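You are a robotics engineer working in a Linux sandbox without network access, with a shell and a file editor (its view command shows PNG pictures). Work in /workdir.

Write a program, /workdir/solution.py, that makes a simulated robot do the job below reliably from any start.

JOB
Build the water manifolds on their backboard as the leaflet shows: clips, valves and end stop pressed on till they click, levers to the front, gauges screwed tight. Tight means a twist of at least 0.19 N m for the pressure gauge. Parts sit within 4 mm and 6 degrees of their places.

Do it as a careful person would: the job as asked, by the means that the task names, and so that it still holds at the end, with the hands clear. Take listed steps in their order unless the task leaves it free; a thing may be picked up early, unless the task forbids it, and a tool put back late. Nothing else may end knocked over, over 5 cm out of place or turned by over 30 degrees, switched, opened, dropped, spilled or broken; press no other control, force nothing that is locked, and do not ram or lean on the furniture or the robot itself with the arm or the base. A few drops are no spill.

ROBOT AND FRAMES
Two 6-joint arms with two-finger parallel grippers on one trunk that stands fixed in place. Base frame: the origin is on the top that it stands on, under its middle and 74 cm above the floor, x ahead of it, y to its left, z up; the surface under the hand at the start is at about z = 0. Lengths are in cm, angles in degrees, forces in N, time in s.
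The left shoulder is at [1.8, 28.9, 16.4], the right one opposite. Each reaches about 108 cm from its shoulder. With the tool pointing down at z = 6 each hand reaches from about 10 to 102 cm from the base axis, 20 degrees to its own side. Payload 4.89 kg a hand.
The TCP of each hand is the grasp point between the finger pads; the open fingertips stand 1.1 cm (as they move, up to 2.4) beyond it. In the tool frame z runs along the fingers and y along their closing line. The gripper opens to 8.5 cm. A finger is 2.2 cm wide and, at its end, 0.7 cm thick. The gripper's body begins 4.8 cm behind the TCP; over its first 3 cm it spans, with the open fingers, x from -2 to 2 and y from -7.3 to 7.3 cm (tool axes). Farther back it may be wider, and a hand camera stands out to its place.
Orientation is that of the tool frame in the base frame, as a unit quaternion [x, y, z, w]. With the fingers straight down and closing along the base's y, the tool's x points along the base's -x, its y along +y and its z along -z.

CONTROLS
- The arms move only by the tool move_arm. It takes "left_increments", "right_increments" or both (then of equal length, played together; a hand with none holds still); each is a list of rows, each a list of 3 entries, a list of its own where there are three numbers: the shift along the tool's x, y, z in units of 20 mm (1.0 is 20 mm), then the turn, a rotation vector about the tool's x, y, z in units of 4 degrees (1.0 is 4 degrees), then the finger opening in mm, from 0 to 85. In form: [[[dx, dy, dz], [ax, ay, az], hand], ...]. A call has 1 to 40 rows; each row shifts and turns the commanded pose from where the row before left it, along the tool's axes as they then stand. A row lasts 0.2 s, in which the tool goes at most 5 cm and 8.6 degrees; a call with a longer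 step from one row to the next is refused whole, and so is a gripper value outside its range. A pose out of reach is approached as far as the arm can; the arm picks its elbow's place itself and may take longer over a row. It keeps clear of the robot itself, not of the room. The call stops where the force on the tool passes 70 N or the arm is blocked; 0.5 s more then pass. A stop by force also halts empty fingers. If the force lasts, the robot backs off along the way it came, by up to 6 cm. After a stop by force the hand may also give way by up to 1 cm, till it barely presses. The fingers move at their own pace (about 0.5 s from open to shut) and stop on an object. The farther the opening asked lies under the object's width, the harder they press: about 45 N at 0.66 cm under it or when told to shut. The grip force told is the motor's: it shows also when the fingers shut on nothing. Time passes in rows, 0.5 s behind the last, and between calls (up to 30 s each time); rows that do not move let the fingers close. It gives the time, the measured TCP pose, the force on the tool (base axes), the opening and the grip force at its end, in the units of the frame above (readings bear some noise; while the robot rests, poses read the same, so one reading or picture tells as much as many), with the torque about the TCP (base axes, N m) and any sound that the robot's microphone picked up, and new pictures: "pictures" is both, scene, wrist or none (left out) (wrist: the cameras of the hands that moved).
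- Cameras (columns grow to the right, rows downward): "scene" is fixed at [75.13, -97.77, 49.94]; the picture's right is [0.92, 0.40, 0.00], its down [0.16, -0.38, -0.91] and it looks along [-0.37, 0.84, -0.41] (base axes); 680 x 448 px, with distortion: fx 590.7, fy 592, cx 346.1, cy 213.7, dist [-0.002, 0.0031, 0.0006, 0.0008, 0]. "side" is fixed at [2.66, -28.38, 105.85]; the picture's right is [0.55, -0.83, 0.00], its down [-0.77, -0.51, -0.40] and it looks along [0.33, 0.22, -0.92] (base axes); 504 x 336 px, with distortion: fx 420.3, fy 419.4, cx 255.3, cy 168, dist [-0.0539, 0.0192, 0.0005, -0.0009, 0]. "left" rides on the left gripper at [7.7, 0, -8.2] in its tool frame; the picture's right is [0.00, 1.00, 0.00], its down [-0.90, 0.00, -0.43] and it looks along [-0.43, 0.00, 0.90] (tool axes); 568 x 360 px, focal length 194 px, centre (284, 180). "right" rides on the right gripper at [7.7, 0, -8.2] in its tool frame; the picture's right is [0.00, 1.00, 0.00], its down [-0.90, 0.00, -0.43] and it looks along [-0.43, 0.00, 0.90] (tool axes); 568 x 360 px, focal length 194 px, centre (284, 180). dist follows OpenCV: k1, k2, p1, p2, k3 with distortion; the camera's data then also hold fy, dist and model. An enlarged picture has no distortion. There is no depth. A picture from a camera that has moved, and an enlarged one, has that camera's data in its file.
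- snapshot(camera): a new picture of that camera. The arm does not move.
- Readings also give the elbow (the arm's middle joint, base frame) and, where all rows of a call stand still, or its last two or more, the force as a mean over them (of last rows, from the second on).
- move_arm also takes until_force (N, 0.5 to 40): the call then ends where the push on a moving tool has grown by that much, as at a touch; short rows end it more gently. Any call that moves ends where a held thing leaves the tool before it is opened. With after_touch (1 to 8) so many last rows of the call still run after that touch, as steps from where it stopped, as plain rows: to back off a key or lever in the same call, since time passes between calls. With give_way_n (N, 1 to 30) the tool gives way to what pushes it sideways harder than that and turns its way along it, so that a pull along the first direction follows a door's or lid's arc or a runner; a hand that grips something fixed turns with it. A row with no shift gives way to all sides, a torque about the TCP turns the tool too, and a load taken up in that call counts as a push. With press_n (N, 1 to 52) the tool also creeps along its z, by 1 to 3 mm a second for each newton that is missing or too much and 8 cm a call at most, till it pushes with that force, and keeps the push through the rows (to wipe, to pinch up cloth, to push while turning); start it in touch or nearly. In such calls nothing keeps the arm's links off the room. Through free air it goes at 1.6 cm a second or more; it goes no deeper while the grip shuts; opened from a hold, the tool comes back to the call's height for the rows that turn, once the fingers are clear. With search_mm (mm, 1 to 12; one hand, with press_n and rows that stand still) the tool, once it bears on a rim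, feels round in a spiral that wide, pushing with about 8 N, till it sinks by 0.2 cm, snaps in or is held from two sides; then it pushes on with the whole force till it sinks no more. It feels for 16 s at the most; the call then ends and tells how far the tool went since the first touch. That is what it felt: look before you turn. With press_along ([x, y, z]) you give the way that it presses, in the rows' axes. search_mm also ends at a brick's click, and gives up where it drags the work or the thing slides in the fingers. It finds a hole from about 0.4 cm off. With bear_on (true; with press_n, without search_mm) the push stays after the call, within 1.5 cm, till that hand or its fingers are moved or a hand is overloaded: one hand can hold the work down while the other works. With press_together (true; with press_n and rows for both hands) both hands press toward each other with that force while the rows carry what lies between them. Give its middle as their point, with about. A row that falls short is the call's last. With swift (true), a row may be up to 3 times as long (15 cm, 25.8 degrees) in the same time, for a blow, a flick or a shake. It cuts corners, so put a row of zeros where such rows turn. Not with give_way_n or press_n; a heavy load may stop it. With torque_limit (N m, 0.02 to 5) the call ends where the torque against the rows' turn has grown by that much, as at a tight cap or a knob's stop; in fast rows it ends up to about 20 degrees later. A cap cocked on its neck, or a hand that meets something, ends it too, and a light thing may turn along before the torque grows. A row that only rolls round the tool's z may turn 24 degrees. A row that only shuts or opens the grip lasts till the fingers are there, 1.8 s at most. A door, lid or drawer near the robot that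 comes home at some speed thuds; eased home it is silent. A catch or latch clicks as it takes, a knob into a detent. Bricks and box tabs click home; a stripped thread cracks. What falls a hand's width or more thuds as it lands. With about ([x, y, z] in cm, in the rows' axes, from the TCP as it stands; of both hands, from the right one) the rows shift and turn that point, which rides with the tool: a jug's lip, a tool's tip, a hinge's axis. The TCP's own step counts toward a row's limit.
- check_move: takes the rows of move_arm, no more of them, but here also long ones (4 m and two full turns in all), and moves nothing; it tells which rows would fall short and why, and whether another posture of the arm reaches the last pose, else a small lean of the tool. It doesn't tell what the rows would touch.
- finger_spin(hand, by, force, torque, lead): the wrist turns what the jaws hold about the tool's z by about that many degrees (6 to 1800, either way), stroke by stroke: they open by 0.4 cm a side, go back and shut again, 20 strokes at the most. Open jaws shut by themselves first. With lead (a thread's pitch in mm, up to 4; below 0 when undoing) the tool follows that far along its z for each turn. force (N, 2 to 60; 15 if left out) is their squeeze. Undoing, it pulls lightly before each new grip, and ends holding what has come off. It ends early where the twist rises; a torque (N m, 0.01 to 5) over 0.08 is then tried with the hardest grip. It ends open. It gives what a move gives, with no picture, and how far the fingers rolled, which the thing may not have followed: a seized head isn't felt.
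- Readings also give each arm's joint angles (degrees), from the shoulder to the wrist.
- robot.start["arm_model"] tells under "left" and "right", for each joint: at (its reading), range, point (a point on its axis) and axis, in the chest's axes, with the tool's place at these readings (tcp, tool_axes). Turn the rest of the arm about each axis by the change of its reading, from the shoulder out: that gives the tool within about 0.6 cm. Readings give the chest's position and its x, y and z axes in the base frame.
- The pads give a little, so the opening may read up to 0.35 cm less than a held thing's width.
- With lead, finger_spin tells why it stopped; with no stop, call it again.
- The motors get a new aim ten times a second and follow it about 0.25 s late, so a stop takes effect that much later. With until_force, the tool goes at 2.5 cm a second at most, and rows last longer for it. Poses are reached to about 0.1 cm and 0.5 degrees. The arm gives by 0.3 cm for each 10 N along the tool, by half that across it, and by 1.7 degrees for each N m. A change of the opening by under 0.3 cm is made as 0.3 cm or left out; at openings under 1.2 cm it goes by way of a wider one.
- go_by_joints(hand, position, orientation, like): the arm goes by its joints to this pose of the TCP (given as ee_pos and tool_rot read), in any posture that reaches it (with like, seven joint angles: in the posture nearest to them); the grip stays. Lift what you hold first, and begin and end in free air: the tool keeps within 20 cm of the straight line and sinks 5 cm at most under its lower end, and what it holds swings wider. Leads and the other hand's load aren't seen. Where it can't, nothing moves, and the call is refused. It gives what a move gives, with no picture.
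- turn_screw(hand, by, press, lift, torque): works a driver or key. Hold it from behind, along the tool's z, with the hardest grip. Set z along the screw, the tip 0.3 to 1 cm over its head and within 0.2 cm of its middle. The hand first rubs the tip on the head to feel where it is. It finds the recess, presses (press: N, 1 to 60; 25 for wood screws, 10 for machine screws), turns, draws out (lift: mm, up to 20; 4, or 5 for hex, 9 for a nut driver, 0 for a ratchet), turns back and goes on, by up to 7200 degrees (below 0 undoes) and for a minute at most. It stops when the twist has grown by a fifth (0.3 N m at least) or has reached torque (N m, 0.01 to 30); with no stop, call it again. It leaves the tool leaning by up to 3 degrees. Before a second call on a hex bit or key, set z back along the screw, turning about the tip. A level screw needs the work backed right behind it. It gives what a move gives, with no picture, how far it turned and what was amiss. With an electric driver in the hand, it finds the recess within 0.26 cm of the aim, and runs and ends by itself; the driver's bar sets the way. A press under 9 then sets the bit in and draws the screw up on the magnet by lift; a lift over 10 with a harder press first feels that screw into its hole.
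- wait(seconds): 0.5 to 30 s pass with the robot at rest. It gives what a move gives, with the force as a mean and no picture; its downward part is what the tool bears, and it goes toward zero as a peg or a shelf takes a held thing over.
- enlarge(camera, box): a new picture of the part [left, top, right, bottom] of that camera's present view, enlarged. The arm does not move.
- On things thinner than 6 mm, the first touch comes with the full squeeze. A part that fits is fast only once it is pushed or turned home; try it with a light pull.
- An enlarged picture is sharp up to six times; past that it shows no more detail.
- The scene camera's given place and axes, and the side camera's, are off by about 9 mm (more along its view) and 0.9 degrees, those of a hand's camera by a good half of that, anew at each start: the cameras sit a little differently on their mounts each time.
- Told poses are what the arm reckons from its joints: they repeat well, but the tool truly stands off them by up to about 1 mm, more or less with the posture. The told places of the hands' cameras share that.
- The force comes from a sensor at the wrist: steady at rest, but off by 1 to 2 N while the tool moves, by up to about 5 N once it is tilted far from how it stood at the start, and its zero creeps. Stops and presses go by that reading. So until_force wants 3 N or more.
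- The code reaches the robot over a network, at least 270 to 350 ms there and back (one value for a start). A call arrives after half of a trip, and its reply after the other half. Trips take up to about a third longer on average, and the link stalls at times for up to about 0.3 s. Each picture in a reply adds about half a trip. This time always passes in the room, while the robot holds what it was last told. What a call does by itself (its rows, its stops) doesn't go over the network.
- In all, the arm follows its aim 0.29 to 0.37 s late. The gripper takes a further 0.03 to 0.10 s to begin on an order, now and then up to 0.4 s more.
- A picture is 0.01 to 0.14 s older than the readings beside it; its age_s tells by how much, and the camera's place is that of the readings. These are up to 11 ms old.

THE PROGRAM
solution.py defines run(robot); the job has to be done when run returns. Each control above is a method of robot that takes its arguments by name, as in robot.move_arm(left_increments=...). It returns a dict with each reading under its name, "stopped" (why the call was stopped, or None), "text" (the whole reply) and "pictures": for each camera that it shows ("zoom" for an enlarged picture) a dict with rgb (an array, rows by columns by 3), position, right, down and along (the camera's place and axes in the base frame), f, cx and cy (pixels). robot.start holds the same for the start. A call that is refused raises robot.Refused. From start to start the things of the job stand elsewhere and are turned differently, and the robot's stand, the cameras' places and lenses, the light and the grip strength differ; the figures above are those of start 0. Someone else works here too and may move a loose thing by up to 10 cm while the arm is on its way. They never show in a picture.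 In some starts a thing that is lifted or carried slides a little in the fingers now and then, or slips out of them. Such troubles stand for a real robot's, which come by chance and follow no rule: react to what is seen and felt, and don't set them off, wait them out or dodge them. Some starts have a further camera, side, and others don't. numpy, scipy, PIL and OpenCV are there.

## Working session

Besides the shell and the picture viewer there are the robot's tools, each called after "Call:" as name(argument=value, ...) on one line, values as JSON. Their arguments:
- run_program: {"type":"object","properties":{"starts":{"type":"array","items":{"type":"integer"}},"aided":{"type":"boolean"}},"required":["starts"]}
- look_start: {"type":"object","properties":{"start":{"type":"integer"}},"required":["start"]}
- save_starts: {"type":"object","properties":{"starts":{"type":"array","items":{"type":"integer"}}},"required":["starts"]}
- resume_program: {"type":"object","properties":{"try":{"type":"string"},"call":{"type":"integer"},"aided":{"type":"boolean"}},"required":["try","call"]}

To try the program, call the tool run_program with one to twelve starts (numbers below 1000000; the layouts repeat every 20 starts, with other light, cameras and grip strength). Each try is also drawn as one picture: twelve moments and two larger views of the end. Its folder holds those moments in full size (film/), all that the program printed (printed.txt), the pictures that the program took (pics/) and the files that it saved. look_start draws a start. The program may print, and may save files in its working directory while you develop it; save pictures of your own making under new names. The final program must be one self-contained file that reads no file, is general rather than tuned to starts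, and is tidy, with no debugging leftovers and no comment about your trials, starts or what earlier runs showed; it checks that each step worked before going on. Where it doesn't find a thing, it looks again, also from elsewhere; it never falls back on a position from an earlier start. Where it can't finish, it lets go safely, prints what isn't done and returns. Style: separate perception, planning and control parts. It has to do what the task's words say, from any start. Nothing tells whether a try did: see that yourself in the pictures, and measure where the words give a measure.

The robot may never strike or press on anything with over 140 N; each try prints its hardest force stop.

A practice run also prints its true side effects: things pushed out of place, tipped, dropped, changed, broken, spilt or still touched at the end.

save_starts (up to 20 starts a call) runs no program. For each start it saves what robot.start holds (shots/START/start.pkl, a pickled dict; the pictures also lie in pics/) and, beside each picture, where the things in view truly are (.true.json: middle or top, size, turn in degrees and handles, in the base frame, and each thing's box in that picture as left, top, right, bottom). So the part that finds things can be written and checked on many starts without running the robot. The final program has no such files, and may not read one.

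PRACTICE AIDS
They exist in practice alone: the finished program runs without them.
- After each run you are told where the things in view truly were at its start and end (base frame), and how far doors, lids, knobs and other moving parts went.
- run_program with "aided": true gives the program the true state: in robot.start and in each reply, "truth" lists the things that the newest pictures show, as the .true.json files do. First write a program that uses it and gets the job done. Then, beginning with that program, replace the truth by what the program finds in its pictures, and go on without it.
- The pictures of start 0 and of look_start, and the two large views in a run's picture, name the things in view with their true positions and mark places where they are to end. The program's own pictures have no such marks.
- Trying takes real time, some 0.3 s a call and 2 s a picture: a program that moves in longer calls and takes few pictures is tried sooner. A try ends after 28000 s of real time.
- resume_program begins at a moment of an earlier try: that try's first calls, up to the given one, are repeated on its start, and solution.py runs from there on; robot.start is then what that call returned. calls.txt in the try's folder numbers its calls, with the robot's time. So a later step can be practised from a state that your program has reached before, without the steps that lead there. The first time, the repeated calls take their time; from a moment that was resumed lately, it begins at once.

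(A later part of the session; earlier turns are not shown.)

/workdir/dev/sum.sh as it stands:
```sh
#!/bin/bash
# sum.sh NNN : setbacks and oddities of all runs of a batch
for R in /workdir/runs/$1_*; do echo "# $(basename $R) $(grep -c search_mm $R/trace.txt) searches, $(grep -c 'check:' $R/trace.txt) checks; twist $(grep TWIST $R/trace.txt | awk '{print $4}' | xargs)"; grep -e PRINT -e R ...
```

```bash
cd /workdir && cat dev/src/20_perception.py
```

```text
# ======================================================================================
# Perception
# ======================================================================================

COLOURS = ("red", "blue", "brass", "copper", "white", "black")
FLAT = (2.0, 2.0, 0, 0, 0, 15.0)             # how far a fit may stray: x, y, z, and turns about them
UPRIGHT = (1.0, 1.0, 1.0, 0, 0, 15.0)
IN_HAND = (0.5, 0.05, 0.5, 0.5, 6.0, 6.0)
SLIDING = (0, 0, 0.5, 0, 0, 0)
LOOSE = (2.0, 2.0, 1.5, 10.0, 10.0, 15.0)
PLAIN, SURE, DOUBTFUL = 0.65, 0.5, 0.35      # scores at which a thing is settled, believed and given up


def ramp(values, low, high):
    return np.clip((values - low) / (high - low), 0, 1)


def colour_index(materials):
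    """For each material its colour map; the last map is blank, for those without one."""
    return np.array([COLOURS.index(m) if m in COLOURS else len(COLOURS) for m in materials], int)


def camera_pose(picture):
    axes = np.column_stack([picture["right"], picture["down"], picture["along"]])
    return pose(picture["position"], Rotation.from_matrix(axes).as_matrix())


class View:
    """A picture of a hand's camera, with the place from which it was taken."""

    def __init__(self, picture, tool, opening, mount, joints):
        self.rgb, self.focal = picture["rgb"], picture["f"]
        self.middle = np.array([picture["cx"], picture["cy"]]) - 0.5
        self.tool = tool
        self.set_mount(mount)
        self.robot = [(gripper_shape(round(max(opening, 0.0), 1)), tool), (TRUNK, np.eye(4)),
                      *((JOINT, pose(joint)) for joint in joints[self.contains(self.project(joints), -200)])]

    def set_mount(self, mount):
        self.camera = self.tool @ mount
        self.eye = self.camera[:3, 3]

    @cached_property
    def tones(self):
        return cv2.GaussianBlur(np.sqrt(self.rgb.astype(np.float32) / 255), (0, 0), 0.8)

    @cached_property
    def colours(self):
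        """For each pixel, how much it looks like each of the COLOURS."""
        red, green, blue = cv2.split(cv2.GaussianBlur(self.rgb.astype(np.float32), (0, 0), 0.7))
        total = red + green + blue + 20
        u, v, light = (red - green) / total, (green - blue) / total, total / 3
        chroma = np.hypot(u, v)
        brass = ramp(v - 0.35 * u, 0.08, 0.12)
        return np.dstack([ramp(u - v, 0.09, 0.2), ramp(-u - v, 0.06, 0.16), brass,
                          ramp(u, 0.11, 0.16) * ramp(v, 0.05, 0.08) * (1 - brass),
                          ramp(light / 4000 - chroma, -0.04, 0.0) * ramp(light, 65, 100),
                          ramp(-light, -90, -55) * ramp(-chroma, -0.13, -0.06) + np.maximum(np.log(70 / light), 0),
                          0 * u])

    def project(self, points):
        local = (points - self.eye) @ self.camera[:3, :3]
        return local[..., :2] / np.maximum(local[..., 2:], 0.1) * self.focal + self.middle

    def rays(self, pixels):
        slopes = (pixels - self.middle) / self.focal
        return unit(np.column_stack([slopes, np.ones(len(slopes))])) @ self.camera[:3, :3].T

    def pixel_size(self, point):
        return max((point - self.eye) @ self.camera[:3, 2], 1.0) / self.focal

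    def contains(self, pixels, margin=3):
        height, width = self.rgb.shape[:2]
        return np.all((pixels > margin) & (pixels < (width - 1 - margin, height - 1 - margin)), axis=-1)

    def colour_at(self, points, index):
        height, width = self.rgb.shape[:2]
        pixels = np.clip(self.project(points) + 0.5, 0, (width - 1, height - 1)).astype(int)
        return self.colours[pixels[..., 1], pixels[..., 0], index]

    def cover(self, bodies):
        """The pixels that these bodies take up."""
        mask = np.zeros(self.rgb.shape[:2], np.uint8)
        for shape, frame in bodies:
            for solid in shape:
                points = apply(frame, solid.corners)
                if np.all((points - self.eye) @ self.camera[:3, 2] > 0.1):
                    cv2.fillConvexPoly(mask, cv2.convexHull(self.project(points).round().astype(np.int32)), 1)
        return cv2.dilate(mask, np.ones((5, 5)))


@dataclass
class Outline:
    """Points where a piece of a shape stands against something of another material."""
    points: np.ndarray
    normals: np.ndarray
    inner: np.ndarray
    outer: np.ndarray

    def __getitem__(self, keep):
        return Outline(self.points[keep], self.normals[keep], self.inner[keep], self.outer[keep])

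    def __len__(self):
        return len(self.points)


def own_outline(shape, eye, spacing, inset):
    """The outline that an eye sees of a shape standing alone, all in the shape's frame."""
    pieces = [solid.outline(eye, spacing) for solid in shape]
    points, normals = (np.vstack(part) for part in zip(*pieces))
    materials = np.repeat([solid.material for solid in shape], [len(piece[0]) for piece in pieces])
    reach = np.linalg.norm(points - eye, axis=1)
    probes = np.vstack([points - inset * normals, points + inset * normals])
    depth, met = (result.reshape(2, -1) for result in cast([(shape, np.eye(4))], eye, unit(probes - eye)))
    keep = (met[0] == materials) & (met[1] != materials) & np.all(depth > reach - 0.3 - 6 * inset, axis=0)
    return Outline(points, normals, colour_index(materials), colour_index(met[1]))[keep]


def seen_outline(view, thing, others):
    """The part of a thing's outline that a view shows, with its shares of the whole and of the unhidden part."""
    size = view.pixel_size(thing.centre)
    spacing = max(3 * size, thing.radius / 40)
    own = own_outline(thing.kind.shape, apply(inverse(thing.pose), view.eye), spacing, max(1.2 * size, 0.06))
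    line = Outline(apply(thing.pose, own.points), own.normals @ thing.pose[:3, :3].T, own.inner, own.outer)
    line = line[view.contains(view.project(line.points))]
    offsets = line.points + 2 * size * line.normals - view.eye
    depth, behind = cast([*view.robot, *(other.body for other in others)], view.eye, unit(offsets))
    blends = (colour_index(behind) == line.inner) & (line.inner < len(COLOURS)) & (line.outer == len(COLOURS))
    unhidden = depth > np.linalg.norm(offsets, axis=1) - 0.4
    line = line[unhidden & ~blends]
    return line, len(line) / max(len(own), 1), len(line) / max(unhidden.sum(), 1)


def edge_offsets(view, line, reach):
    """For each outline point, by how many pixels the picture's edge lies outward of it (nan: none)."""
    pixels = view.project(line.points)
    across = unit(view.project(line.points + 0.01 * line.normals) - pixels)
    steps = np.arange(-reach - 3, reach + 4)
    probes = (pixels[:, None] + across[:, None] * steps[:, None]).astype(np.float32)
    tones = cv2.remap(view.tones, probes[..., 0], probes[..., 1], cv2.INTER_LINEAR, borderMode=cv2.BORDER_REPLICATE)
    slope = np.linalg.norm(tones[:, 3:-1] - tones[:, 1:-3], axis=2)
    columns, rows = np.clip(probes + 0.5, 0, np.array(view.rgb.shape[1::-1]) - 1).astype(int).transpose(2, 0, 1)
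    colour = view.colours[rows, columns, line.inner[:, None]]
    fading = np.clip(colour[:, :-6] - colour[:, 6:], -0.3, 1.0)
    peak = (slope[:, 1:-1] >= slope[:, 2:]) & (slope[:, 1:-1] >= slope[:, :-2]) & (slope[:, 1:-1] > 0.015)
    merit = peak * np.minimum(slope[:, 1:-1], 0.1) * (0.35 + fading) * np.exp(-(steps[3:-3] / reach) ** 2)
    best, each = merit.argmax(1), np.arange(len(line))
    before, top, after = (slope[each, best + k] for k in range(3))
    offsets = steps[3:-3][best] + np.clip(0.5 * (before - after) / (before - 2 * top + after - 1e-9), -0.5, 0.5)
    return np.where(merit.max(1) > 0, offsets, np.nan), across


def edge_misfits(view, thing, others, reach):
    """Outline points, their misfits in units of the expected scatter, and how a shift would cut those."""
    line = seen_outline(view, thing, others)[0]
    if not len(line):
        return np.zeros((0, 3)), np.zeros(0), np.zeros((0, 3))
    size = view.pixel_size(thing.centre)
    reach = int(np.clip(reach / size, 2, 40))
    offsets, across = edge_offsets(view, line, reach)
    local = (line.points - view.eye) @ view.camera[:3, :3]
    pull = np.column_stack([across, -np.sum(across * local[:, :2], axis=1) / local[:, 2]])
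    pull = (pull * view.focal / local[:, 2:]) @ view.camera[:3, :3].T
    found, scatter = np.isfinite(offsets), max(0.7, reach / 3)
    return line.points[found], offsets[found] / scatter, pull[found] / scatter


def twist_columns(points, pull, frame):
    """How the misfits answer to shifts along, and turns about, the axes of a frame."""
    moments = np.radians(np.cross(points - frame[:3, 3], pull))
    return np.hstack([pull @ frame[:3, :3], moments @ frame[:3, :3]])


def twisted(frame, twist):
    """The motion in the base frame that a twist in the given frame stands for."""
    return frame @ pose(twist[:3], spin(twist[3:])) @ inverse(frame)


def robust_step(columns, misfits, strayed, spread):
    """The least-squares step that discounts outliers and keeps the whole change within its spread."""
    spread = np.maximum(spread, 1e-5)
    step = np.zeros(len(spread))
    for scale in (3.0, 1.5, 1.0, 1.0, 1.0):
        weighted = columns.T * (0.25 / (1 + ((misfits - columns @ step) / scale) ** 2))
        step = np.linalg.solve(weighted @ columns + np.diag(spread ** -2.0), weighted @ misfits - strayed / spread ** 2)
    return step


def fit(views, thing, others, spread=FLAT, reaches=(0.6, 0.35, 0.2, 0.12), axes=np.eye(3)):
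    """A copy of the thing, moved till its outline lies on the edges in the views, with its score."""
    thing, strayed = Thing(thing.kind, thing.pose), np.zeros(6)
    for reach in reaches:
        points, misfits, pull = map(np.concatenate, zip(*(edge_misfits(v, thing, others, reach) for v in views)))
        frame = pose(thing.centre, axes)
        step = robust_step(twist_columns(points, pull, frame), misfits, strayed, np.array(spread))
        thing.pose, strayed = twisted(frame, step) @ thing.pose, strayed + step
    thing.score = agreement(views, thing, others)[0]
    return thing


def balance(index):
    """Weights for outline points that give the small patches of a colour a fair say."""
    weights = (index < len(COLOURS)) / np.sqrt(np.bincount(index)[index])
    return weights / max(weights.sum(), 1e-9)


def agreement(views, thing, others):
    """How well the views bear out a thing's colours and edges (0 to 1), and how much of it they show."""
    scores, shares = [], []
    for view in views:
        line, share, distinct = seen_outline(view, thing, others)
        if len(line) < 8:
            continue
        size = view.pixel_size(thing.centre)
        offsets, _ = edge_offsets(view, line, int(max(3, 0.25 / size)))
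        sharp = np.mean(np.abs(offsets) < max(1.2, 0.08 / size))
        inset = max(2 * size, 0.15) * line.normals
        inner, outer = (view.colour_at(line.points + side, line.inner) for side in (-inset, inset))
        contrast = np.clip(inner - outer, -1, 1)
        tinted = np.any(line.inner < len(COLOURS))
        score = np.sqrt(sharp * max(contrast @ balance(line.inner), 0.0)) if tinted else sharp
        score *= ramp(distinct, 0.3, 0.75)
        telling = np.isin(line.inner, colour_index(thing.kind.anchor[1]))
        scores.append(score * ramp(contrast[telling].mean(), -0.1, 0.3) if telling.sum() > 5 else score)
        shares.append(share)
    return (np.average(scores, weights=shares), max(shares)) if scores else (0.0, 0.0)


@lru_cache(maxsize=None)
def stencil(kind, bearing):
    """Probes inside and outside a kind's outline, as seen from one of a few rounded bearings."""
    centre, radius = bounds(kind.shape)
    eye = centre + (30 + radius) * unit(np.array(bearing) + (0.011, 0.007, 0.003))
    line = own_outline(kind.shape, eye, kind.grain / 2, kind.grain / 3)
    if not np.any(line.inner < len(COLOURS)):
        return np.zeros((64, 3)), np.zeros((64, 3)), np.full(64, len(COLOURS))
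    chosen = np.random.default_rng(0).choice(len(line), 64, p=balance(line.inner))
    points, step = line.points[chosen], kind.grain * line.normals[chosen]
    return points - step, points + step, line.inner[chosen]


def strange_pixels(view, kind, known):
    """The pixels that have the colour of a kind's anchor and aren't accounted for, and a step to sample them by."""
    step = max(kind.grain * view.focal / max(view.eye[2], 10.0), 1.0)
    colours = kind.anchor[1]
    accounted = [([solid for solid in thing.kind.shape if solid.material in colours or thing.kind is LEAFLET],
                  thing.pose) for thing in known]
    mask = (view.colours[..., colour_index(colours)].max(2) > 0.5) * (1 - view.cover([*view.robot, *accounted]))
    return cv2.morphologyEx(mask, cv2.MORPH_CLOSE, np.ones((int(4 * step) | 1,) * 2)) > 0, step


def anchor_places(view, kind, known, heights):
    """For each height, the points there that the view shows in the colour of a kind's anchor."""
    mask, step = strange_pixels(view, kind, known)
    grid = np.mgrid[0:mask.shape[1] - 1:step, 0:mask.shape[0] - 1:step].reshape(2, -1).T.round().astype(int)
    rays = view.rays(grid[mask[grid[:, 1], grid[:, 0]]])
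    rays = rays[rays[:, 2] < -0.3]
    return [view.eye + rays * ((height - view.eye[2]) / rays[:, 2:]) for height in heights]


def match(view, kind, way, origins, probes=slice(None)):
    """How well a view's colours follow the outline of a kind, turned this way, at each of these origins."""
    bearings = np.round(3 * unit(view.eye - origins - way @ bounds(kind.shape)[0]) @ way).astype(int)
    _, first, group = np.unique(bearings @ (1, 8, 64), return_index=True, return_inverse=True)
    stencils = [stencil(kind, tuple(bearing)) for bearing in bearings[first]]
    inside, outside, index = (np.array(part)[:, probes] for part in zip(*stencils))
    inner, outer = (view.colour_at(origins[:, None] + (side @ way.T)[group], index[group])
                    for side in (inside, outside))
    return np.mean(np.clip(inner - outer, -1, 1), axis=1)


def proposals(views, kind, rest, places):
    """Scored poses that match the pictures: turned as in the rest, in any heading, the anchor at one of the places."""
    span = np.linalg.norm(apply(rest, corners(kind.shape))[:, :2] - apply(rest, kind.anchor[0])[:2], axis=1).max()
    turns = 1 if kind.round and abs(rest[2, 2]) > 0.99 else int(np.clip(4.5 * span / kind.grain, 30, 180))
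    for yaw in np.arange(turns) * 360 / turns:
        way = spin(Z * yaw) @ rest[:3, :3]
        origins = places - way @ kind.anchor[0]
        for probes, least in ((slice(12), 0.15), (slice(None), 0.25)):
            if len(origins):
                origins = origins[match(views[0], kind, way, origins, probes) > least]
        if len(origins):
            scores = np.mean([match(view, kind, way, origins) for view in views], axis=0)
            yield from ((scores[k], pose(origins[k], way)) for k in np.argsort(-scores)[:40])


def refine(views, kind, known, guesses, spread):
    """Fits the most promising of the (score, pose, sort) guesses that differ from each other; the best first."""
    tried, sightings = [], []
    for score, frame, sort in sorted(guesses, key=lambda guess: -guess[0]):
        guess = Thing(kind, frame)
        centre = guess.centre
        if any(np.linalg.norm(place - centre) < 3 and (sort == other_sort or other_score > score + 0.15)
               for other_score, other_sort, place in tried):
            continue
        tried.append((score, sort, centre))
        sighting = fit(views, guess, known, spread, np.array([1.8, 1.0, 0.55, 0.3]) * kind.grain)
        if agreement(views, sighting, known)[1] > 0.4:
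            sightings.append(sighting)
        if len(tried) >= 20:
            break
    return sorted(sightings, key=lambda thing: -thing.score)


def detect(views, kind, known, levels=(0.0,), wanted=lambda places, level: np.ones(len(places), bool)):
    """Sightings of a kind at rest on a level top in the first view, besides the known things; the best first."""
    sorts = list(itertools.product(levels, kind.rests))
    layers = anchor_places(views[0], kind, known, [level + apply(rest, kind.anchor[0])[2] for level, rest in sorts])
    guesses = [(score - 0.05 * (rest is not kind.rests[0]), frame, sort)
               for sort, ((level, rest), places) in enumerate(zip(sorts, layers))
               for score, frame in proposals(views, kind, rest, places[wanted(places, level)])]
    return refine(views, kind, known, guesses, FLAT)


def detect_tumbled(views, kind, known, wanted):
    """Sightings of a kind that lies anyhow, at the places where both views show its anchor's colour."""
    places = np.vstack(anchor_places(views[0], kind, known, np.arange(0.6, 15, 2 * kind.grain)))
    places = places[wanted(places) & views[1].contains(views[1].project(places))]
    columns, rows = views[1].project(places).round().astype(int).T
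    places = places[strange_pixels(views[1], kind, known)[0][rows, columns]]
    places = places[np.argsort(np.linalg.norm(views[1].project(places) - views[1].middle, axis=1))[:3000]]
    guesses = []
    for sort, way in enumerate(kind.tumbles):
        lowest = apply(way, kind.anchor[0])[2] - apply(way, corners(kind.shape))[:, 2].min()
        guesses += [(*guess, sort) for guess in proposals(views, kind, way, places[places[:, 2] > lowest - 1])]
    return refine(views, kind, known, guesses, LOOSE)


def measure(views, flat, others):
    """A thing's pose: as it was fitted flat on its top, unless the views say clearly that it is otherwise."""
    loose = fit(views, flat, others, LOOSE, (0.6, 0.6, 0.35, 0.2, 0.12))
    points = corners(flat.kind.shape)
    lifted = np.abs(apply(loose.pose, points) - apply(flat.pose, points))[:, 2].max()
    if flat.lean < 1:
        return loose if lifted > 0.6 and loose.score > flat.score + 0.06 else flat
    return loose if loose.score > flat.score else flat


def sight_in_hand(view, held):
    """A held thing as the camera of that hand sees it."""
    return fit([view], held, [], IN_HAND, (0.5, 0.3, 0.15, 0.1, 0.08), view.tool[:3, :3])


def slip_in_hand(view, before, pads):
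    """The motion by which a held thing has slid down since it was sighted, or else swung about the pads."""
    slid = [fit([view], Thing(before.kind, shift(z=-slide) @ before.pose), [], SLIDING, (0.4, 0.2, 0.1, 0.08))
            for slide in (0.0, 0.5, 1.0, 1.6)]
    best = max(slid, key=lambda thing: thing.score + 0.04 * (thing is slid[0]))
    if best.score < before.score - 0.2:
        swung = [sight_in_hand(view, Thing(before.kind, twisted(pads, (0, 0, 0, 0, swing, 0)) @ before.pose))
                 for swing in range(-48, 49, 12)]
        swung = [thing for thing in swung if angle_between(thing.pose[:3, 2], before.pose[:3, 2]) > 9]
        best = max([best, *swung], key=lambda thing: thing.score + 0.15 * (thing is best))
    return best.pose @ inverse(before.pose) if best.score > DOUBTFUL else np.eye(4)


def overlap(first, second):
    """The share of one thing that claims the same room as another."""
    if np.linalg.norm(first.centre - second.centre) > first.radius + second.radius:
        return 0.0
    return np.mean(depth_in(second, apply(first.pose, core(first.kind.shape))) > 0)


def recognise_board(views, glimpse):
    """The board, if a closer view bears out a glimpse of it; it is judged freely, as the camera isn't calibrated."""
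    board = max([fit(views, glimpse, []), *detect(views, BOARD, [])], key=lambda thing: thing.score)
    return board if fit(views, board, [], LOOSE, (1.0, 0.6, 0.35, 0.2, 0.12)).score > SURE + 0.05 else None


def adjust(views, board, others, mount):
    """A camera's place on its hand and the board's pose, both moved till the board's outline fits all the views."""
    spread, strayed = np.array([0.6, 0.6, 0.8, 0.8, 0.8, 0.8, *FLAT]), np.zeros(12)
    board = Thing(board.kind, board.pose)
    for reach in (1.6, 1.6, 1.2, 0.8, 0.8, 0.5, 0.3, 0.2, 0.15, 0.12):
        columns, misfits = [], []
        for view in views:
            view.set_mount(mount)
            points, misfit, pull = edge_misfits(view, board, others, reach)
            columns.append(np.hstack([-twist_columns(points, pull, view.camera),
                                      twist_columns(points, pull, board.pose)]))
            misfits.append(misfit)
        step = robust_step(np.vstack(columns), np.concatenate(misfits), strayed, spread)
        strayed += step
        mount, board.pose = mount @ pose(step[:3], spin(step[3:6])), board.pose @ pose(step[6:9], spin(step[9:]))
    for view in views:
        view.set_mount(mount)
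    board.score = agreement(views, board, others)[0]
    return mount, board


def calibrate(views, guess, others, mount):
    """The camera's true place on its hand and the board's pose, sought from guesses all round a rough one."""
    for _ in range(2):
        starts = [guess.pose @ shift(x, y) for x, y in itertools.product((0, -1.4, 1.4), repeat=2)]
        true_mount, guess = max((adjust(views, Thing(BOARD, start), others, mount) for start in starts),
                                key=lambda result: result[1].score)
    return true_mount, guess


@dataclass
class Bench:
    """What is known to stand on the bench."""
    board: Thing = None
    leaflet: Thing = None
    block: Thing = None
    loose: list = field(default_factory=list)
    mounted: list = field(default_factory=list)
    footing: list = field(default_factory=list)      # places at which something has been seen to rest
    refuted: list = field(default_factory=list)      # readings of things that the fingers have found wrong

    def things(self, *left_out):
        everything = (self.board, self.leaflet, self.block, *self.loose, *self.mounted)
        return [thing for thing in everything if thing is not None and thing not in left_out]

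    def lacking(self, kind):
        return KIT[kind] - sum(thing.kind is kind for thing in self.loose + self.mounted)

    def over_slab(self, points, margin=0.0):
        """Which points lie over the backboard or the valve block."""
        over = np.zeros(len(points), bool)
        for slab in (self.board, self.block):
            if slab is not None:
                local = np.abs(apply(inverse(slab.pose), points)[:, :2])
                over |= np.all(local < slab.kind.shape[0].high[:2] + margin, axis=1)
        return over

    def wall_gap(self, points):
        if self.board is None:
            return np.full(len(points), np.inf)
        return WALL_Y - apply(inverse(self.board.pose), points)[:, 1]

    def may_hold(self, places, level=None):
        """Where a thing can be: at all, or at rest on this level."""
        inside = (self.wall_gap(places) > 2) & (np.hypot(*places[:, :2].T) > 6) & (depth_in(self.leaflet, places) < -1)
        if level is None:
            return inside
        if level == 0:
            return inside & ~self.over_slab(places, -2.0)
        return inside & (self.over_slab(places, 5.0) | (self.block is None))

    def update(self, views, sought=None):
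        """Brings the loose things into line with a pair of views; the sought kind may lie in any way."""
        due = [thing for thing in self.loose if agreement(views, thing, self.things(thing))[1] > 0.5]
        again = [fit(views, thing, self.things(thing)) for thing in due]
        self.loose = [thing for thing in self.loose if thing not in due]
        self.admit(views, [thing for thing in again
                           if thing.kind is not STOP and (thing.kind is not sought or thing.lean < 5)], PLAIN)
        kinds = [kind for kind in KIT if sum(thing.kind is kind for thing in self.mounted) < KIT[kind]]
        tumbled = []
        if sought is not None and self.lacking(sought) > 0:
            tumbled = [Thing(sought, thing.pose, thing.score - 0.08)
                       for thing in detect_tumbled(views, sought, self.things(), self.may_hold)]
        for order in (views, views[::-1]):
            fresh = [thing for kind in kinds for thing in detect(order, kind, self.things(), (0, SLAB), self.may_hold)]
            self.admit(views, again + fresh + tumbled, SURE)
        self.admit(views, again, DOUBTFUL)
        self.update_block(views)

    def admit(self, views, sightings, least):
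        """Notes the sightings that earn this score, the best first, where nothing else is known to be."""
        def merit(thing):
            """The end stop comes late, as it looks much like the foot of a valve."""
            return thing.score - 0.08 * (thing.lean > 20) - 0.25 * (thing.kind is STOP)

        for sighting in sorted(sightings, key=merit, reverse=True):
            needed = least if self.lacking(sighting.kind) > 0 else PLAIN
            if sighting.score > needed - 0.15 and self.has_room(sighting):
                thing = self.settle(views, sighting)
                if thing.score > needed and self.has_room(thing) and agreement(views, thing, self.things())[1] > 0.35:
                    self.loose.append(thing)
                    self.footing.append(thing.centre[:2])

    def settle(self, views, sighting):
        """The likeliest reading of a sighting: either way round, not sunk in what bears it, and level if it may be."""
        kind, others = sighting.kind, self.things()
        sight = np.mean([view.eye for view in views], axis=0) - sighting.centre
        sight /= sight[2]
        guesses = [sighting.pose @ way for way in (np.eye(4), *kind.lookalikes)]
        if 1 < sighting.lean < 25:
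            guesses += [shift(*(sighting.centre + (level + bounds(kind.shape)[0][2] - sighting.centre[2]) * sight))
                        @ turn(Z, heading(sighting.pose[:, 0])) @ shift(*-bounds(kind.shape)[0]) for level in (0, SLAB)]
        readings = [fit(views, Thing(kind, guess), others) for guess in guesses]
        readings.append(measure(views, max(readings, key=lambda thing: thing.score), others))
        for thing in readings:
            points = apply(thing.pose, corners(kind.shape))
            sunk = np.max(SLAB * self.over_slab(points, -0.4) - points[:, 2])
            if 0.15 < sunk < 1.4:
                thing.pose = shift(*(sunk * sight)) @ thing.pose
                thing.score = agreement(views, thing, others)[0]
        return max(readings, key=self.likelihood)

    def likelihood(self, thing):
        """A clip's rib hardly shows, so a clip is taken to be the right way up till the fingers find it isn't."""
        refuted = any(wrong.kind is thing.kind and distance(wrong.pose, thing.pose) < 0.6
                      and angle_between(wrong.pose[:3, 2], thing.pose[:3, 2]) < 20 for wrong in self.refuted)
        return (thing.score + 0.06 * (thing.lean < 1) - 0.1 * (thing.kind is CLIP and thing.lean > 130)
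                - 0.3 * (refuted or not self.has_room(thing)))

    def has_room(self, thing):
        """Whether a thing can be where it seems to be; hollow parts may stand over pins and stubs."""
        return (not any(overlap(thing, other) for other in self.loose)
                and all(overlap(thing, other) < 0.2 for other in (self.board, self.leaflet, *self.mounted))
                and apply(thing.pose, corners(thing.kind.shape))[:, 2].min() > -1.0)

    def update_block(self, views):
        """The valve block is told by its edges and by the valves that stand on its pegs."""
        standing = [thing for thing in self.loose if thing.kind in VALVE.values() and thing.lean < 10
                    and abs(thing.pose[2, 3] - SLAB) < 0.5]
        others = self.things(self.block)
        if self.block is not None:
            score, share = agreement(views, fit(views, self.block, others), others)
            if share < 0.3 or score > SURE or not standing:
                return
        pegs = np.array([(x, y, SLAB) for x, y in PEGS])
        guesses = [shift(*valve.pose[:2, 3]) @ turn(Z, heading(valve.pose[:, 0])) @ shift(-x, -y)
                   for valve in standing[:3] for x, y in PEGS]
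        blocks = [fit(views, Thing(BLOCK, guess), others, reaches=(0.9, 0.5, 0.3, 0.15)) for guess in guesses]

        def merit(block):
            taken = sum(np.linalg.norm(apply(block.pose, pegs) - v.pose[:3, 3], axis=1).min() < 0.6 for v in standing)
            return block.score + 0.1 * taken

        if blocks and max(blocks, key=merit).score > DOUBTFUL:
            self.block = max(blocks, key=merit)
```

```bash
cd /workdir && ls runs | tail -15; grep -n -e PRINT -e put_down -e inspect -e picked -e seat runs/038_start202/trace.txt | sed -n '20,90p' | cut -c1-220
```

```text
035_start71
035_start72
036_start63
037_start63
038_start200
038_start201
038_start202
038_start203
038_start204
038_start205
038_start206
038_start207
038_start208
038_start209
039_start203
104:[385 774s]  inspect red valve c=[35.94 36.61  4.49] yaw=-3.1 lean=0.1 s=0.78 []
107:[394 791s]  picked v77 left w 1.54/1.55 open 3.0 cost 0.4 hdg -93 tilt 0 []
113:[413 827s]  seat v80 [0.18 0.02 0.   0.37] 0.79 [] ideal [44.05 11.05 10.7 ]
117:[425 843s]  inspect end stop c=[57.53 40.55  3.31] yaw=-6.4 lean=0.0 s=0.87 []
120:[434 861s]  picked v84 left w 2.50/2.50 open 3.9 cost 0.1 hdg 144 tilt 0 []
125:[453 895s]  seat v87 [0.04 0.12 0.   0.  ] 0.82 [] ideal [40.84  7.19  7.99]
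128:[462 905s]  inspect blue valve c=[51.65 39.26  6.  ] yaw=-163.0 lean=0.0 s=0.85 []
131:[471 922s]  picked v91 left w 1.54/1.55 open 3.0 cost 0.2 hdg 107 tilt 0 []
136:[490 952s]  seat v94 [0.14 0.04 0.   0.29] 0.81 [] ideal [41.66 20.68 10.7 ]
139:[499 960s]  inspect blue valve c=[59.09 35.22  6.  ] yaw=-163.0 lean=0.0 s=0.84 []
142:[508 978s]  picked v98 left w 1.54/1.55 open 3.0 cost 0.1 hdg 107 tilt 0 []
149:[530 1016s]  seat v101 [0.36 0.15 0.   0.07] 0.72 [] ideal [38.13 17.15 10.7 ]
150:[530 1016s] PRINT blue valve on outlet 2: it sits 0.4 cm aside, 0.2 cm high and 0 degrees off
153:[539 1028s]  inspect blue valve c=[38.37 16.99 10.86] yaw=-134.5 lean=0.0 s=0.72 []
156:[548 1048s]  picked v105 left w 1.54/1.55 open 3.0 cost 0.1 hdg 135 tilt 0 []
161:[555 1058s] PRINT blue valve on outlet 2: something is in the way
163:[558 1063s] PRINT blue valve on outlet 2: the blue valve slipped out of the fingers
168:[584 1107s]  inspect blue valve c=[55.71 46.73  6.  ] yaw=-163.4 lean=0.0 s=0.85 []
171:[593 1123s]  picked v114 left w 1.54/1.55 open 3.0 cost 0.2 hdg 107 tilt 0 []
177:[614 1159s]  seat v117 [0.31 0.18 0.   1.  ] 0.76 [] ideal [38.13 17.15 10.7 ]
181:[630 1178s]  inspect blue valve c=[22.83 29.9   1.09] yaw=-153.7 lean=90.0 s=0.74 []
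184:[639 1208s]  picked v123 left w 3.49/3.38 open 4.8 cost 1.1 hdg 116 tilt 15 []
187:[644 1214s]  put_down blue valve c=[24.42 25.07  1.09] yaw=-105.0 lean=90.0 s=1.00 tilt 15
191:[657 1232s]  inspect blue valve c=[24.58 24.98  1.1 ] yaw=-105.5 lean=90.1 s=0.76 []
194:[666 1260s]  picked v128 left w 3.49/3.38 open 4.8 cost 0.8 hdg 165 tilt 0 []
197:[671 1266s]  put_down blue valve c=[30.07 30.73  1.09] yaw=-75.1 lean=90.1 s=1.00 tilt 0
201:[683 1283s]  inspect blue valve c=[30.04 30.72  1.23] yaw=-70.6 lean=88.7 s=0.78 []
203:[694 1314s] PRINT blue valve on outlet 3: the fingers didn't shut on the blue valve
207:[712 1338s]  inspect blue valve c=[30.15 30.18  1.09] yaw=-91.8 lean=90.0 s=0.75 []
210:[721 1366s]  picked v138 left w 3.49/3.38 open 4.8 cost 0.8 hdg 178 tilt 0 []
213:[727 1373s]  put_down blue valve c=[30.07 36.39  1.09] yaw=-75.0 lean=90.0 s=1.00 tilt 1
217:[740 1392s]  inspect blue valve c=[29.8  36.42  1.09] yaw=-74.4 lean=90.0 s=0.78 []
220:[749 1420s]  picked v143 left w 3.49/3.38 open 4.8 cost 0.8 hdg -164 tilt 0 []
223:[754 1425s]  put_down blue valve c=[30.07 30.73  1.09] yaw=-75.0 lean=90.0 s=1.00 tilt 0
227:[767 1445s]  inspect blue valve c=[30.1  30.72  1.17] yaw=-75.5 lean=90.1 s=0.78 []
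230:[776 1472s]  picked v148 left w 3.49/3.38 open 4.8 cost 0.8 hdg -165 tilt 0 []
233:[782 1479s]  put_down blue valve c=[30.07 36.39  1.1 ] yaw=-75.3 lean=90.1 s=1.00 tilt 1
237:[795 1498s]  inspect blue valve c=[29.75 36.29  1.09] yaw=-74.6 lean=90.0 s=0.79 []
240:[803 1525s]  picked v153 left w 3.49/3.38 open 4.8 cost 0.8 hdg -165 tilt 0 []
243:[808 1530s]  put_down blue valve c=[30.07 30.73  1.09] yaw=-75.0 lean=90.0 s=1.00 tilt 0
247:[821 1550s]  inspect blue valve c=[30.04 30.74  1.09] yaw=-74.8 lean=90.0 s=0.79 []
250:[830 1579s]  picked v158 left w 3.49/3.38 open 4.8 cost 0.8 hdg -165 tilt 0 []
253:[835 1584s]  put_down blue valve c=[30.07 36.39  1.09] yaw=-75.0 lean=90.0 s=1.00 tilt 0
257:[848 1604s]  inspect blue valve c=[30.   36.43  1.16] yaw=-75.8 lean=90.1 s=0.77 []
260:[857 1634s]  picked v163 left w 3.49/3.38 open 4.8 cost 0.8 hdg -165 tilt 0 []
263:[863 1640s]  put_down blue valve c=[30.07 30.73  1.1 ] yaw=-75.3 lean=90.1 s=1.00 tilt 1
267:[876 1660s]  inspect blue valve c=[29.88 30.76  1.09] yaw=-74.7 lean=90.0 s=0.79 []
270:[885 1688s]  picked v168 left w 3.49/3.38 open 4.8 cost 0.8 hdg -165 tilt 0 []
273:[891 1694s]  put_down blue valve c=[30.07 36.39  1.09] yaw=-75.0 lean=90.0 s=1.00 tilt 1
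277:[904 1714s]  inspect blue valve c=[29.83 36.39  1.09] yaw=-75.1 lean=90.0 s=0.79 []
280:[913 1744s]  picked v173 left w 3.49/3.38 open 4.8 cost 0.8 hdg -165 tilt 0 []
283:[918 1749s]  put_down blue valve c=[30.07 30.73  1.09] yaw=-75.0 lean=90.0 s=1.00 tilt 0
287:[931 1769s]  inspect blue valve c=[30.06 30.74  1.07] yaw=-74.5 lean=89.9 s=0.79 []
290:[940 1796s]  picked v178 left w 3.49/3.38 open 4.8 cost 0.8 hdg -165 tilt 0 []
293:[944 1800s]  put_down blue valve c=[30.07 36.39  1.09] yaw=-74.6 lean=89.9 s=1.00 tilt 0
297:[957 1820s]  inspect blue valve c=[30.1  36.41  1.09] yaw=-74.3 lean=89.8 s=0.77 []
300:[966 1849s]  picked v183 left w 3.49/3.38 open 4.8 cost 0.8 hdg -165 tilt 0 []
303:[971 1854s]  put_down blue valve c=[35.72 36.39  1.11] yaw=-74.2 lean=89.8 s=1.00 tilt 0
307:[984 1874s]  inspect blue valve c=[35.64 36.38  1.11] yaw=-74.3 lean=89.7 s=0.79 []
310:[993 1904s]  picked v188 left w 3.49/3.38 open 4.8 cost 0.7 hdg -165 tilt 0 []
313:[999 1911s]  put_down blue valve c=[30.07 36.39  1.11] yaw=-74.1 lean=89.7 s=1.00 tilt 1
317:[1012 1930s]  inspect blue valve c=[29.85 36.48  1.09] yaw=-75.2 lean=90.0 s=0.78 []
320:[1021 1958s]  picked v193 left w 3.49/3.38 open 4.8 cost 0.8 hdg -165 tilt 0 []
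323:[1026 1963s]  put_down blue valve c=[30.07 30.73  1.09] yaw=-75.0 lean=90.0 s=1.00 tilt 0
327:[1039 1983s]  inspect blue valve c=[30.17 30.76  1.09] yaw=-75.3 lean=90.1 s=0.78 []
330:[1048 2009s]  picked v198 left w 3.49/3.37 open 4.8 cost 0.8 hdg -165 tilt 0 []
333:[1053 2014s]  put_down blue valve c=[30.07 36.39  1.1 ] yaw=-75.4 lean=90.1 s=1.00 tilt 0
337:[1066 2034s]  inspect blue valve c=[29.93 36.35  1.09] yaw=-75.0 lean=90.0 s=0.78 []
340:[1074 2061s]  picked v203 left w 3.49/3.38 open 4.8 cost 0.8 hdg -165 tilt 0 []
343:[1079 2066s]  put_down blue valve c=[30.07 30.73  1.09] yaw=-75.0 lean=90.0 s=1.00 tilt 0
347:[1092 2086s]  inspect blue valve c=[30.05 30.77  1.09] yaw=-75.4 lean=90.0 s=0.79 []
```

```bash
cd /workdir && W=200 dev/sum.sh 038 16 | grep -v "^\[.*blue valve on outlet 3: no" | head -90
```

```text
# 038_start200 0 searches, 2 checks; twist 
# 038_start201 0 searches, 3 checks; twist 
[332 582s] PRINT red valve on outlet 2: the red valve slipped out of the fingers
# 038_start202 1 searches, 0 checks; twist 
[530 1016s] PRINT blue valve on outlet 2: it sits 0.4 cm aside, 0.2 cm high and 0 degrees off
[555 1058s] PRINT blue valve on outlet 2: something is in the way
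[558 1063s] PRINT blue valve on outlet 2: the blue valve slipped out of the fingers
[567 1074s] REVIEW v108 ['blue valve on outlet 2', 'blue valve on outlet 3', 'gauge on the hot manifold', 'gauge on the cold manifold']
[622 1167s] REVIEW v119 ['blue valve on outlet 3', 'gauge on the hot manifold', 'gauge on the cold manifold']
[694 1314s] PRINT blue valve on outlet 3: the fingers didn't shut on the blue valve
[704 1327s] REVIEW v134 ['blue valve on outlet 3', 'gauge on the hot manifold', 'gauge on the cold manifold']
[1275 2448s] PRINT not done: blue valve on outlet 3, gauge on the hot manifold, gauge on the cold manifold
# 038_start203 3 searches, 0 checks; twist 
# 038_start204 1 searches, 0 checks; twist 
# 038_start205 0 searches, 2 checks; twist 
[559 1001s] PRINT gauge on the hot manifold: the fingers didn't shut on the gauge
[570 1015s] PRINT gauge on the hot manifold: the gauge isn't where it was
[600 1062s] PRINT gauge on the hot manifold: the gauge slipped out of the fingers
[610 1073s] REVIEW v118 ['gauge on the hot manifold', 'gauge on the cold manifold']
[687 1299s] REVIEW v135 ['gauge on the cold manifold']
[701 1323s] PRINT gauge on the cold manifold: the gauge has moved
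[716 1345s] PRINT gauge on the cold manifold: the gauge has moved
[730 1375s] PRINT gauge on the cold manifold: the gauge has moved
[739 1390s] REVIEW v146 ['gauge on the cold manifold']
[752 1411s] PRINT gauge on the cold manifold: the gauge has moved
[767 1434s] PRINT gauge on the cold manifold: the gauge has moved
[781 1464s] PRINT gauge on the cold manifold: the gauge has moved
[796 1490s] PRINT gauge on the cold manifold: the gauge has moved
[805 1504s] REVIEW v160 ['gauge on the cold manifold']
[819 1525s] PRINT gauge on the cold manifold: the gauge has moved
[833 1555s] PRINT gauge on the cold manifold: the gauge has moved
# 038_start206 1 searches, 0 checks; twist 
[217 432s] PRINT cold manifold: the fingers didn't shut on the cold manifold
[237 488s] PRINT cold manifold: the fingers didn't shut on the cold manifold
[289 601s] REVIEW v61 ['left clip', 'right clip', 'red valve on outlet 1', 'red valve on outlet 2', 'end stop on outlet 3', 'blue valve on outlet 1', 'blue valve on outlet 2', 'blue valve on outlet 3'
[409 809s] PRINT red valve on outlet 2: the red valve isn't where it was
# 038_start207 2 searches, 1 checks; twist 
# 038_start208 2 searches, 2 checks; twist 
# 038_start209 0 searches, 38 checks; twist 
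[120 238s] PRINT hot manifold: the hot manifold isn't where it was
```

```bash
cd /workdir && sed -n '137,182p' runs/038_start202/trace.txt | cut -c1-230
```

```text
[490 952s] == attempt blue valve on outlet 2
[499 960s]  scan left v96 [59. 35.  6.] 30 loose 4
[499 960s]  inspect blue valve c=[59.09 35.22  6.  ] yaw=-163.0 lean=0.0 s=0.84 []
[506 976s]    move_a l {'until_force': 7} p [59.26, 34.79, 10.43] F [0.4, -0.5, -0.6] Mz 0.01 w 2.94   
[508 978s]   held v98 d [-0.02  0.07 -0.11] rot [ 0.1 -1.1 -0.1] s 0.82  nominal [59.13 35.22  6.01] -163.2 []
[508 978s]  picked v98 left w 1.54/1.55 open 3.0 cost 0.1 hdg 107 tilt 0 []
[513 987s]   held v99 d [ 0.13  0.05 -0.38] rot [ 0.2 -2.   0.2] s 0.82  nominal [38.17 17.2  15.15] -134.7 []
[514 989s]  carried; tool [38.6  16.69 14.85]
[515 994s]    move_a l {'until_force': 6} p [38.57, 16.75, 16.31] F [0.4, -0.7, -2.7] Mz 0.02 w 1.54 stopped in row 24 (lef  
[516 997s]    move_a l {'press_n': 22} p [38.66, 16.7, 15.61] F [-2.2, 0.2, 20.2] Mz 0.0 w 1.54   
[517 999s]    move_a l {'press_n': 36} p [38.74, 16.62, 15.1] F [-2.9, 0.1, 32.7] Mz 0.02 w 1.54   
[518 1002s]    move_a l {'press_n': 50} p [38.76, 16.64, 14.59] F [-7.1, 2.5, 47.8] Mz 0.01 w 1.54  snap 
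[530 1016s]  seat v101 [0.36 0.15 0.   0.07] 0.72 [] ideal [38.13 17.15 10.7 ]
[530 1016s] PRINT blue valve on outlet 2: it sits 0.4 cm aside, 0.2 cm high and 0 degrees off
[530 1016s] == attempt blue valve on outlet 2
[539 1028s]  scan left v103 [38. 17. 11.] 30 loose 4
[539 1028s]  inspect blue valve c=[38.37 16.99 10.86] yaw=-134.5 lean=0.0 s=0.72 []
[546 1046s]    move_a l {'until_force': 7} p [38.63, 16.67, 15.22] F [-0.3, -0.4, -0.2] Mz 0.0 w 2.91   
[548 1048s]   held v105 d [0.18 0.07 0.01] rot [-0.1  2.6 -0.3] s 0.75  nominal [38.37 16.93 10.86] -134.9 []
[548 1048s]  picked v105 left w 1.54/1.55 open 3.0 cost 0.1 hdg 135 tilt 0 []
[550 1050s]    move_a l {} p [38.65, 16.66, 19.2] F [0.1, -0.9, -2.7] Mz -0.01 w 1.54  pop 
[553 1052s]   held v106 d [ 0.33  0.06 -0.38] rot [-0.1 -0.6 -0.2] s 0.77  nominal [38.16 17.17 15.24] -134.9 []
[554 1054s]  carried; tool [38.67 16.63 14.64]
[555 1058s]    move_a l {'until_force': 6} p [38.69, 16.64, 17.16] F [-0.8, -1.4, 0.1] Mz -0.01 w 1.54 stopped in row 16 (lef  
[555 1058s] PRINT blue valve on outlet 2: something is in the way
[558 1063s]    move_a l {} p [28.15, 27.68, 20.79] F [0.2, -0.9, -1.1] Mz 0.0 w 0.0 stopped in row 9 (left hand): the held thing left the tool; the commanded pose is now the measured one thud 
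[558 1063s] PRINT blue valve on outlet 2: the blue valve slipped out of the fingers
[567 1074s] REVIEW v108 ['blue valve on outlet 2', 'blue valve on outlet 3', 'gauge on the hot manifold', 'gauge on the cold manifold']
[567 1074s] == attempt blue valve on outlet 2
[575 1084s]  scan left v110 [27. 28.  3.] 37 loose 4
[584 1107s]  scan left v112 [56. 47.  6.] 30 loose 4
[584 1107s]  inspect blue valve c=[55.71 46.73  6.  ] yaw=-163.4 lean=0.0 s=0.85 []
[591 1122s]    move_a l {'until_force': 7} p [55.9, 46.31, 10.33] F [-0.1, -0.9, 0.3] Mz 0.0 w 2.94   
[593 1123s]   held v114 d [-0.01  0.05 -0.06] rot [ 0.3 -0.6 -0.3] s 0.83  nominal [55.8  46.72  6.  ] -163.4 []
[593 1123s]  picked v114 left w 1.54/1.55 open 3.0 cost 0.2 hdg 107 tilt 0 []
[598 1133s]   held v115 d [ 0.14  0.05 -0.35] rot [ 0.3 -1.6 -0.1] s 0.80  nominal [38.06 17.14 15.27] -134.8 []
[599 1134s]  carried; tool [38.6  16.69 14.73]
[600 1140s]    move_a l {'until_force': 6} p [38.62, 16.74, 16.24] F [0.2, -1.0, -1.8] Mz 0.0 w 1.54 stopped in row 23 (lef  
[601 1142s]    move_a l {'press_n': 22} p [38.66, 16.69, 15.48] F [-2.4, -0.6, 19.6] Mz 0.01 w 1.54   
[602 1145s]    move_a l {'press_n': 36} p [38.72, 16.67, 14.84] F [-5.4, -1.9, 30.6] Mz 0.02 w 1.54  snap 
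[614 1159s]  seat v117 [0.31 0.18 0.   1.  ] 0.76 [] ideal [38.13 17.15 10.7 ]
[622 1167s] REVIEW v119 ['blue valve on outlet 3', 'gauge on the hot manifold', 'gauge on the cold manifold']
[622 1167s] == attempt blue valve on outlet 3
[630 1178s]  scan left v121 [23. 30.  1.] 30 loose 3
[630 1178s]  inspect blue valve c=[22.83 29.9   1.09] yaw=-153.7 lean=90.0 s=0.74 []
[637 1206s]    move_a l {'until_force': 7} p [23.17, 29.3, 3.19] F [-0.3, -2.1, -0.2] Mz -0.03 w 4.83   
```

```bash
cd /workdir && grep -n "" runs/038_start205/trace.txt | sed -n '/gauge on the hot/,$p' | grep -v ' park ' | cut -c1-200 | head -90
```

```text
152:[537 964s] == attempt gauge on the hot manifold
154:[549 984s]  scan right v107 [ 71. -29.   2.] 28 loose 2
155:[549 984s]  inspect gauge c=[ 71.09 -28.6    2.12] yaw=-7.2 lean=0.0 s=0.90 []
156:[556 996s]    move_a r {'until_force': 7} p [71.06, -28.63, 4.89] F [-0.4, -0.5, -0.5] Mz 0.0 w 5.85   
157:[559 1001s] PRINT gauge on the hot manifold: the fingers didn't shut on the gauge
158:[560 1003s] == attempt gauge on the hot manifold
159:[570 1015s]  scan right v110 [ 71. -29.   2.] 28 loose 1
160:[570 1015s] PRINT gauge on the hot manifold: the gauge isn't where it was
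161:[571 1017s] == attempt gauge on the hot manifold
162:[579 1030s]  scan right v112 [ 71. -29.   2.] 34 loose 2
163:[588 1042s]  scan right v114 [ 51. -43.   2.] 28 loose 2
164:[588 1042s]  inspect gauge c=[ 50.84 -43.38   2.12] yaw=-57.8 lean=0.0 s=0.90 []
165:[595 1056s]    move_a r {'until_force': 7} p [50.86, -43.35, 4.94] F [-1.0, 0.3, -0.3] Mz 0.03 w 5.85   
166:[597 1057s]   held v116 d [ 0.29  0.   -0.29] rot [-0.1  3.3  0.7] s 0.81  nominal [ 50.86 -43.34   2.14] -57.8 []
167:[597 1057s]  picked v116 right w 4.32/4.40 open 5.8 cost 0.1 hdg 167 tilt 0 []
168:[600 1062s]    move_a r {} p [51.8, -30.0, 17.49] F [-1.0, -1.0, -0.8] Mz 0.0 w 0.0 stopped in row 7 (right hand): the held thing left the tool; the commanded pose is now the measured one thud 
169:[600 1062s] PRINT gauge on the hot manifold: the gauge slipped out of the fingers
170:[610 1073s] REVIEW v118 ['gauge on the hot manifold', 'gauge on the cold manifold']
171:[610 1073s] == attempt gauge on the hot manifold
172:[618 1083s]  scan right v120 [ 52. -30.   3.] 34 loose 1
173:[626 1094s]  scan right v122 [34. -6.  2.] 34 loose 1
174:[634 1107s]  scan right v124 [ 44. -16.   2.] 34 loose 1
175:[641 1118s]  scan right v126 [ 51. -43.   2.] 34 loose 2
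176:[649 1128s]  scan right v128 [ 70. -37.   2.] 28 loose 2
177:[649 1128s]  inspect gauge c=[ 69.96 -37.39   2.12] yaw=-3.8 lean=0.0 s=0.91 []
178:[656 1140s]    move_a r {'until_force': 7} p [69.97, -37.4, 4.9] F [-1.0, -0.5, -0.6] Mz 0.02 w 5.85   
179:[658 1143s]   held v130 d [ 0.24  0.01 -0.27] rot [0.1 3.2 1.3] s 0.74  nominal [ 69.97 -37.38   2.15] -5.6 []
180:[658 1143s]  picked v130 right w 4.35/4.40 open 5.8 cost 0.0 hdg 176 tilt 0 []
181:[663 1151s]   held v131 d [ 0.23 -0.   -0.25] rot [-0.1  3.2  3.9] s 0.68  nominal [ 47.46 -13.82  13.14] 14.8 []
182:[663 1151s]  carried; tool [ 47.48 -13.73  11.39]
183:[665 1159s]    move_a r {'until_force': 4} p [47.46, -13.82, 12.15] F [-1.4, -0.9, -0.9] Mz 0.01 w 4.35 stopped in row 27 (rig  
184:[666 1162s]    move_a r {'press_n': 5} p [47.48, -13.75, 12.07] F [-1.2, -0.3, 3.9] Mz 0.06 w 4.35   
185:[667 1164s]    move_a r {'until_force': 14} p [47.47, -13.77, 12.07] F [-0.8, -0.1, -3.9] Mz 0.03 w 4.35 stopped in row 8 (righ  
186:[668 1232s]    finger r {'by': 900, 'force': 25, 'torque': 0.3, 'lead': 1.8} p [47.44, -13.8, 11.73] F [0.3, -0.2, -1.1] Mz 0.01 w 6.45   [('fingers rolled', 900.0)]
187:[669 1280s]    finger r {'by': 900, 'force': 25, 'torque': 0.3, 'lead': 1.8} p [47.42, -13.81, 11.63] F [-0.4, -0.6, -1.2] Mz 0.01 w 6.39 the twist at the wrist rose to the torque asked for  [('fi
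188:[679 1291s]  seat v133 [0.11 0.15 0.   0.  ] 0.82 [] ideal [ 47.48 -13.74   8.61]
189:[687 1299s] REVIEW v135 ['gauge on the cold manifold']
190:[687 1299s] == attempt gauge on the cold manifold
191:[696 1311s]  scan right v137 [ 57. -57.   2.] 28 loose 1
192:[696 1311s]  inspect gauge c=[ 57.21 -56.67   2.11] yaw=18.7 lean=88.7 s=0.68 []
193:[701 1323s] PRINT gauge on the cold manifold: the gauge has moved
194:[702 1325s] == attempt gauge on the cold manifold
195:[710 1334s]  scan right v140 [ 57. -57.   2.] 28 loose 1
196:[710 1334s]  inspect gauge c=[ 57.21 -56.69   2.1 ] yaw=19.2 lean=88.3 s=0.79 []
197:[716 1345s] PRINT gauge on the cold manifold: the gauge has moved
198:[717 1348s] == attempt gauge on the cold manifold
199:[725 1362s]  scan right v143 [ 57. -57.   2.] 28 loose 1
200:[725 1362s]  inspect gauge c=[ 57.2  -56.78   2.22] yaw=19.2 lean=90.0 s=0.56 []
201:[730 1375s] PRINT gauge on the cold manifold: the gauge has moved
202:[739 1390s] REVIEW v146 ['gauge on the cold manifold']
203:[739 1390s] == attempt gauge on the cold manifold
204:[747 1401s]  scan right v148 [ 57. -57.   2.] 28 loose 1
205:[747 1401s]  inspect gauge c=[ 57.21 -56.68   2.08] yaw=19.0 lean=88.3 s=0.67 []
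206:[752 1411s] PRINT gauge on the cold manifold: the gauge has moved
207:[753 1414s] == attempt gauge on the cold manifold
208:[761 1423s]  scan right v151 [ 57. -57.   2.] 28 loose 1
209:[761 1423s]  inspect gauge c=[ 57.19 -56.69   2.08] yaw=19.2 lean=88.3 s=0.81 []
210:[767 1434s] PRINT gauge on the cold manifold: the gauge has moved
211:[768 1436s] == attempt gauge on the cold manifold
212:[776 1450s]  scan right v154 [ 57. -57.   2.] 28 loose 1
213:[776 1450s]  inspect gauge c=[ 57.25 -56.73   2.22] yaw=16.5 lean=90.0 s=0.54 []
214:[781 1464s] PRINT gauge on the cold manifold: the gauge has moved
215:[782 1467s] == attempt gauge on the cold manifold
216:[790 1478s]  scan right v157 [ 57. -57.   2.] 28 loose 1
217:[790 1478s]  inspect gauge c=[ 57.15 -56.66   2.22] yaw=19.1 lean=90.0 s=0.64 []
218:[796 1490s] PRINT gauge on the cold manifold: the gauge has moved
219:[805 1504s] REVIEW v160 ['gauge on the cold manifold']
220:[805 1504s] == attempt gauge on the cold manifold
221:[813 1515s]  scan right v162 [ 57. -57.   2.] 28 loose 1
222:[813 1515s]  inspect gauge c=[ 57.2  -56.69   2.16] yaw=19.0 lean=88.5 s=0.80 []
223:[819 1525s] PRINT gauge on the cold manifold: the gauge has moved
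224:[820 1527s] == attempt gauge on the cold manifold
225:[828 1541s]  scan right v165 [ 57. -57.   2.] 28 loose 1
226:[828 1541s]  inspect gauge c=[ 57.16 -56.68   2.16] yaw=18.6 lean=88.5 s=0.54 []
227:[833 1555s] PRINT gauge on the cold manifold: the gauge has moved
228:[834 1557s] == attempt gauge on the cold manifold
229:[841 1567s]  scan right v168 [ 57. -57.   2.] 28 loose 1
230:[841 1567s]  inspect gauge c=[ 57.17 -56.63   2.22] yaw=19.1 lean=90.0 s=0.64 []
231:[849 1587s]    move_a r {'until_force': 7} p [57.8, -58.44, 3.2] F [-2.3, 0.2, 1.5] Mz -0.16 w 5.79   
232:[851 1589s]   held v170 d [-0.35  0.    0.22] rot [ 0.1 -3.8 -0.7] s 0.61  nominal [ 57.17 -56.62   2.25] 19.1 []
233:[851 1589s]  picked v170 right w 4.35/4.37 open 5.8 cost 0.5 hdg -71 tilt 45 []
234:[856 1599s]   held v171 d [ 0.24 -0.   -0.01] rot [-0.   1.9 -0.5] s 0.80  nominal [ 52.79 -53.29   6.59] -134.9 []
235:[857 1601s]  carried; tool [ 53.54 -54.     3.56]
236:[857 1601s]  put_down gauge c=[ 52.78 -53.25   2.12] yaw=-134.9 lean=0.0 s=1.00 tilt 39
237:[859 1605s]    move_a r {'until_force': 4} p [53.53, -53.98, 4.11] F [-1.2, -0.1, 1.7] Mz -0.02 w 4.32 stopped in row 10 (rig  
238:[861 1609s] == attempt gauge on the cold manifold
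239:[871 1619s]  scan right v173 [ 53. -53.   3.] 28 loose 1
240:[871 1619s]  inspect gauge c=[ 53.08 -53.47   2.12] yaw=-4.0 lean=0.0 s=0.89 []
241:[878 1633s]    move_a r {'until_force': 7} p [53.04, -53.47, 4.86] F [-1.9, -0.2, -0.9] Mz 0.0 w 5.79   
242:[880 1636s]   held v175 d [ 0.3  -0.01 -0.26] rot [-0.   2.7 -0.2] s 0.75  nominal [ 53.11 -53.49   2.15] -3.6 []
```

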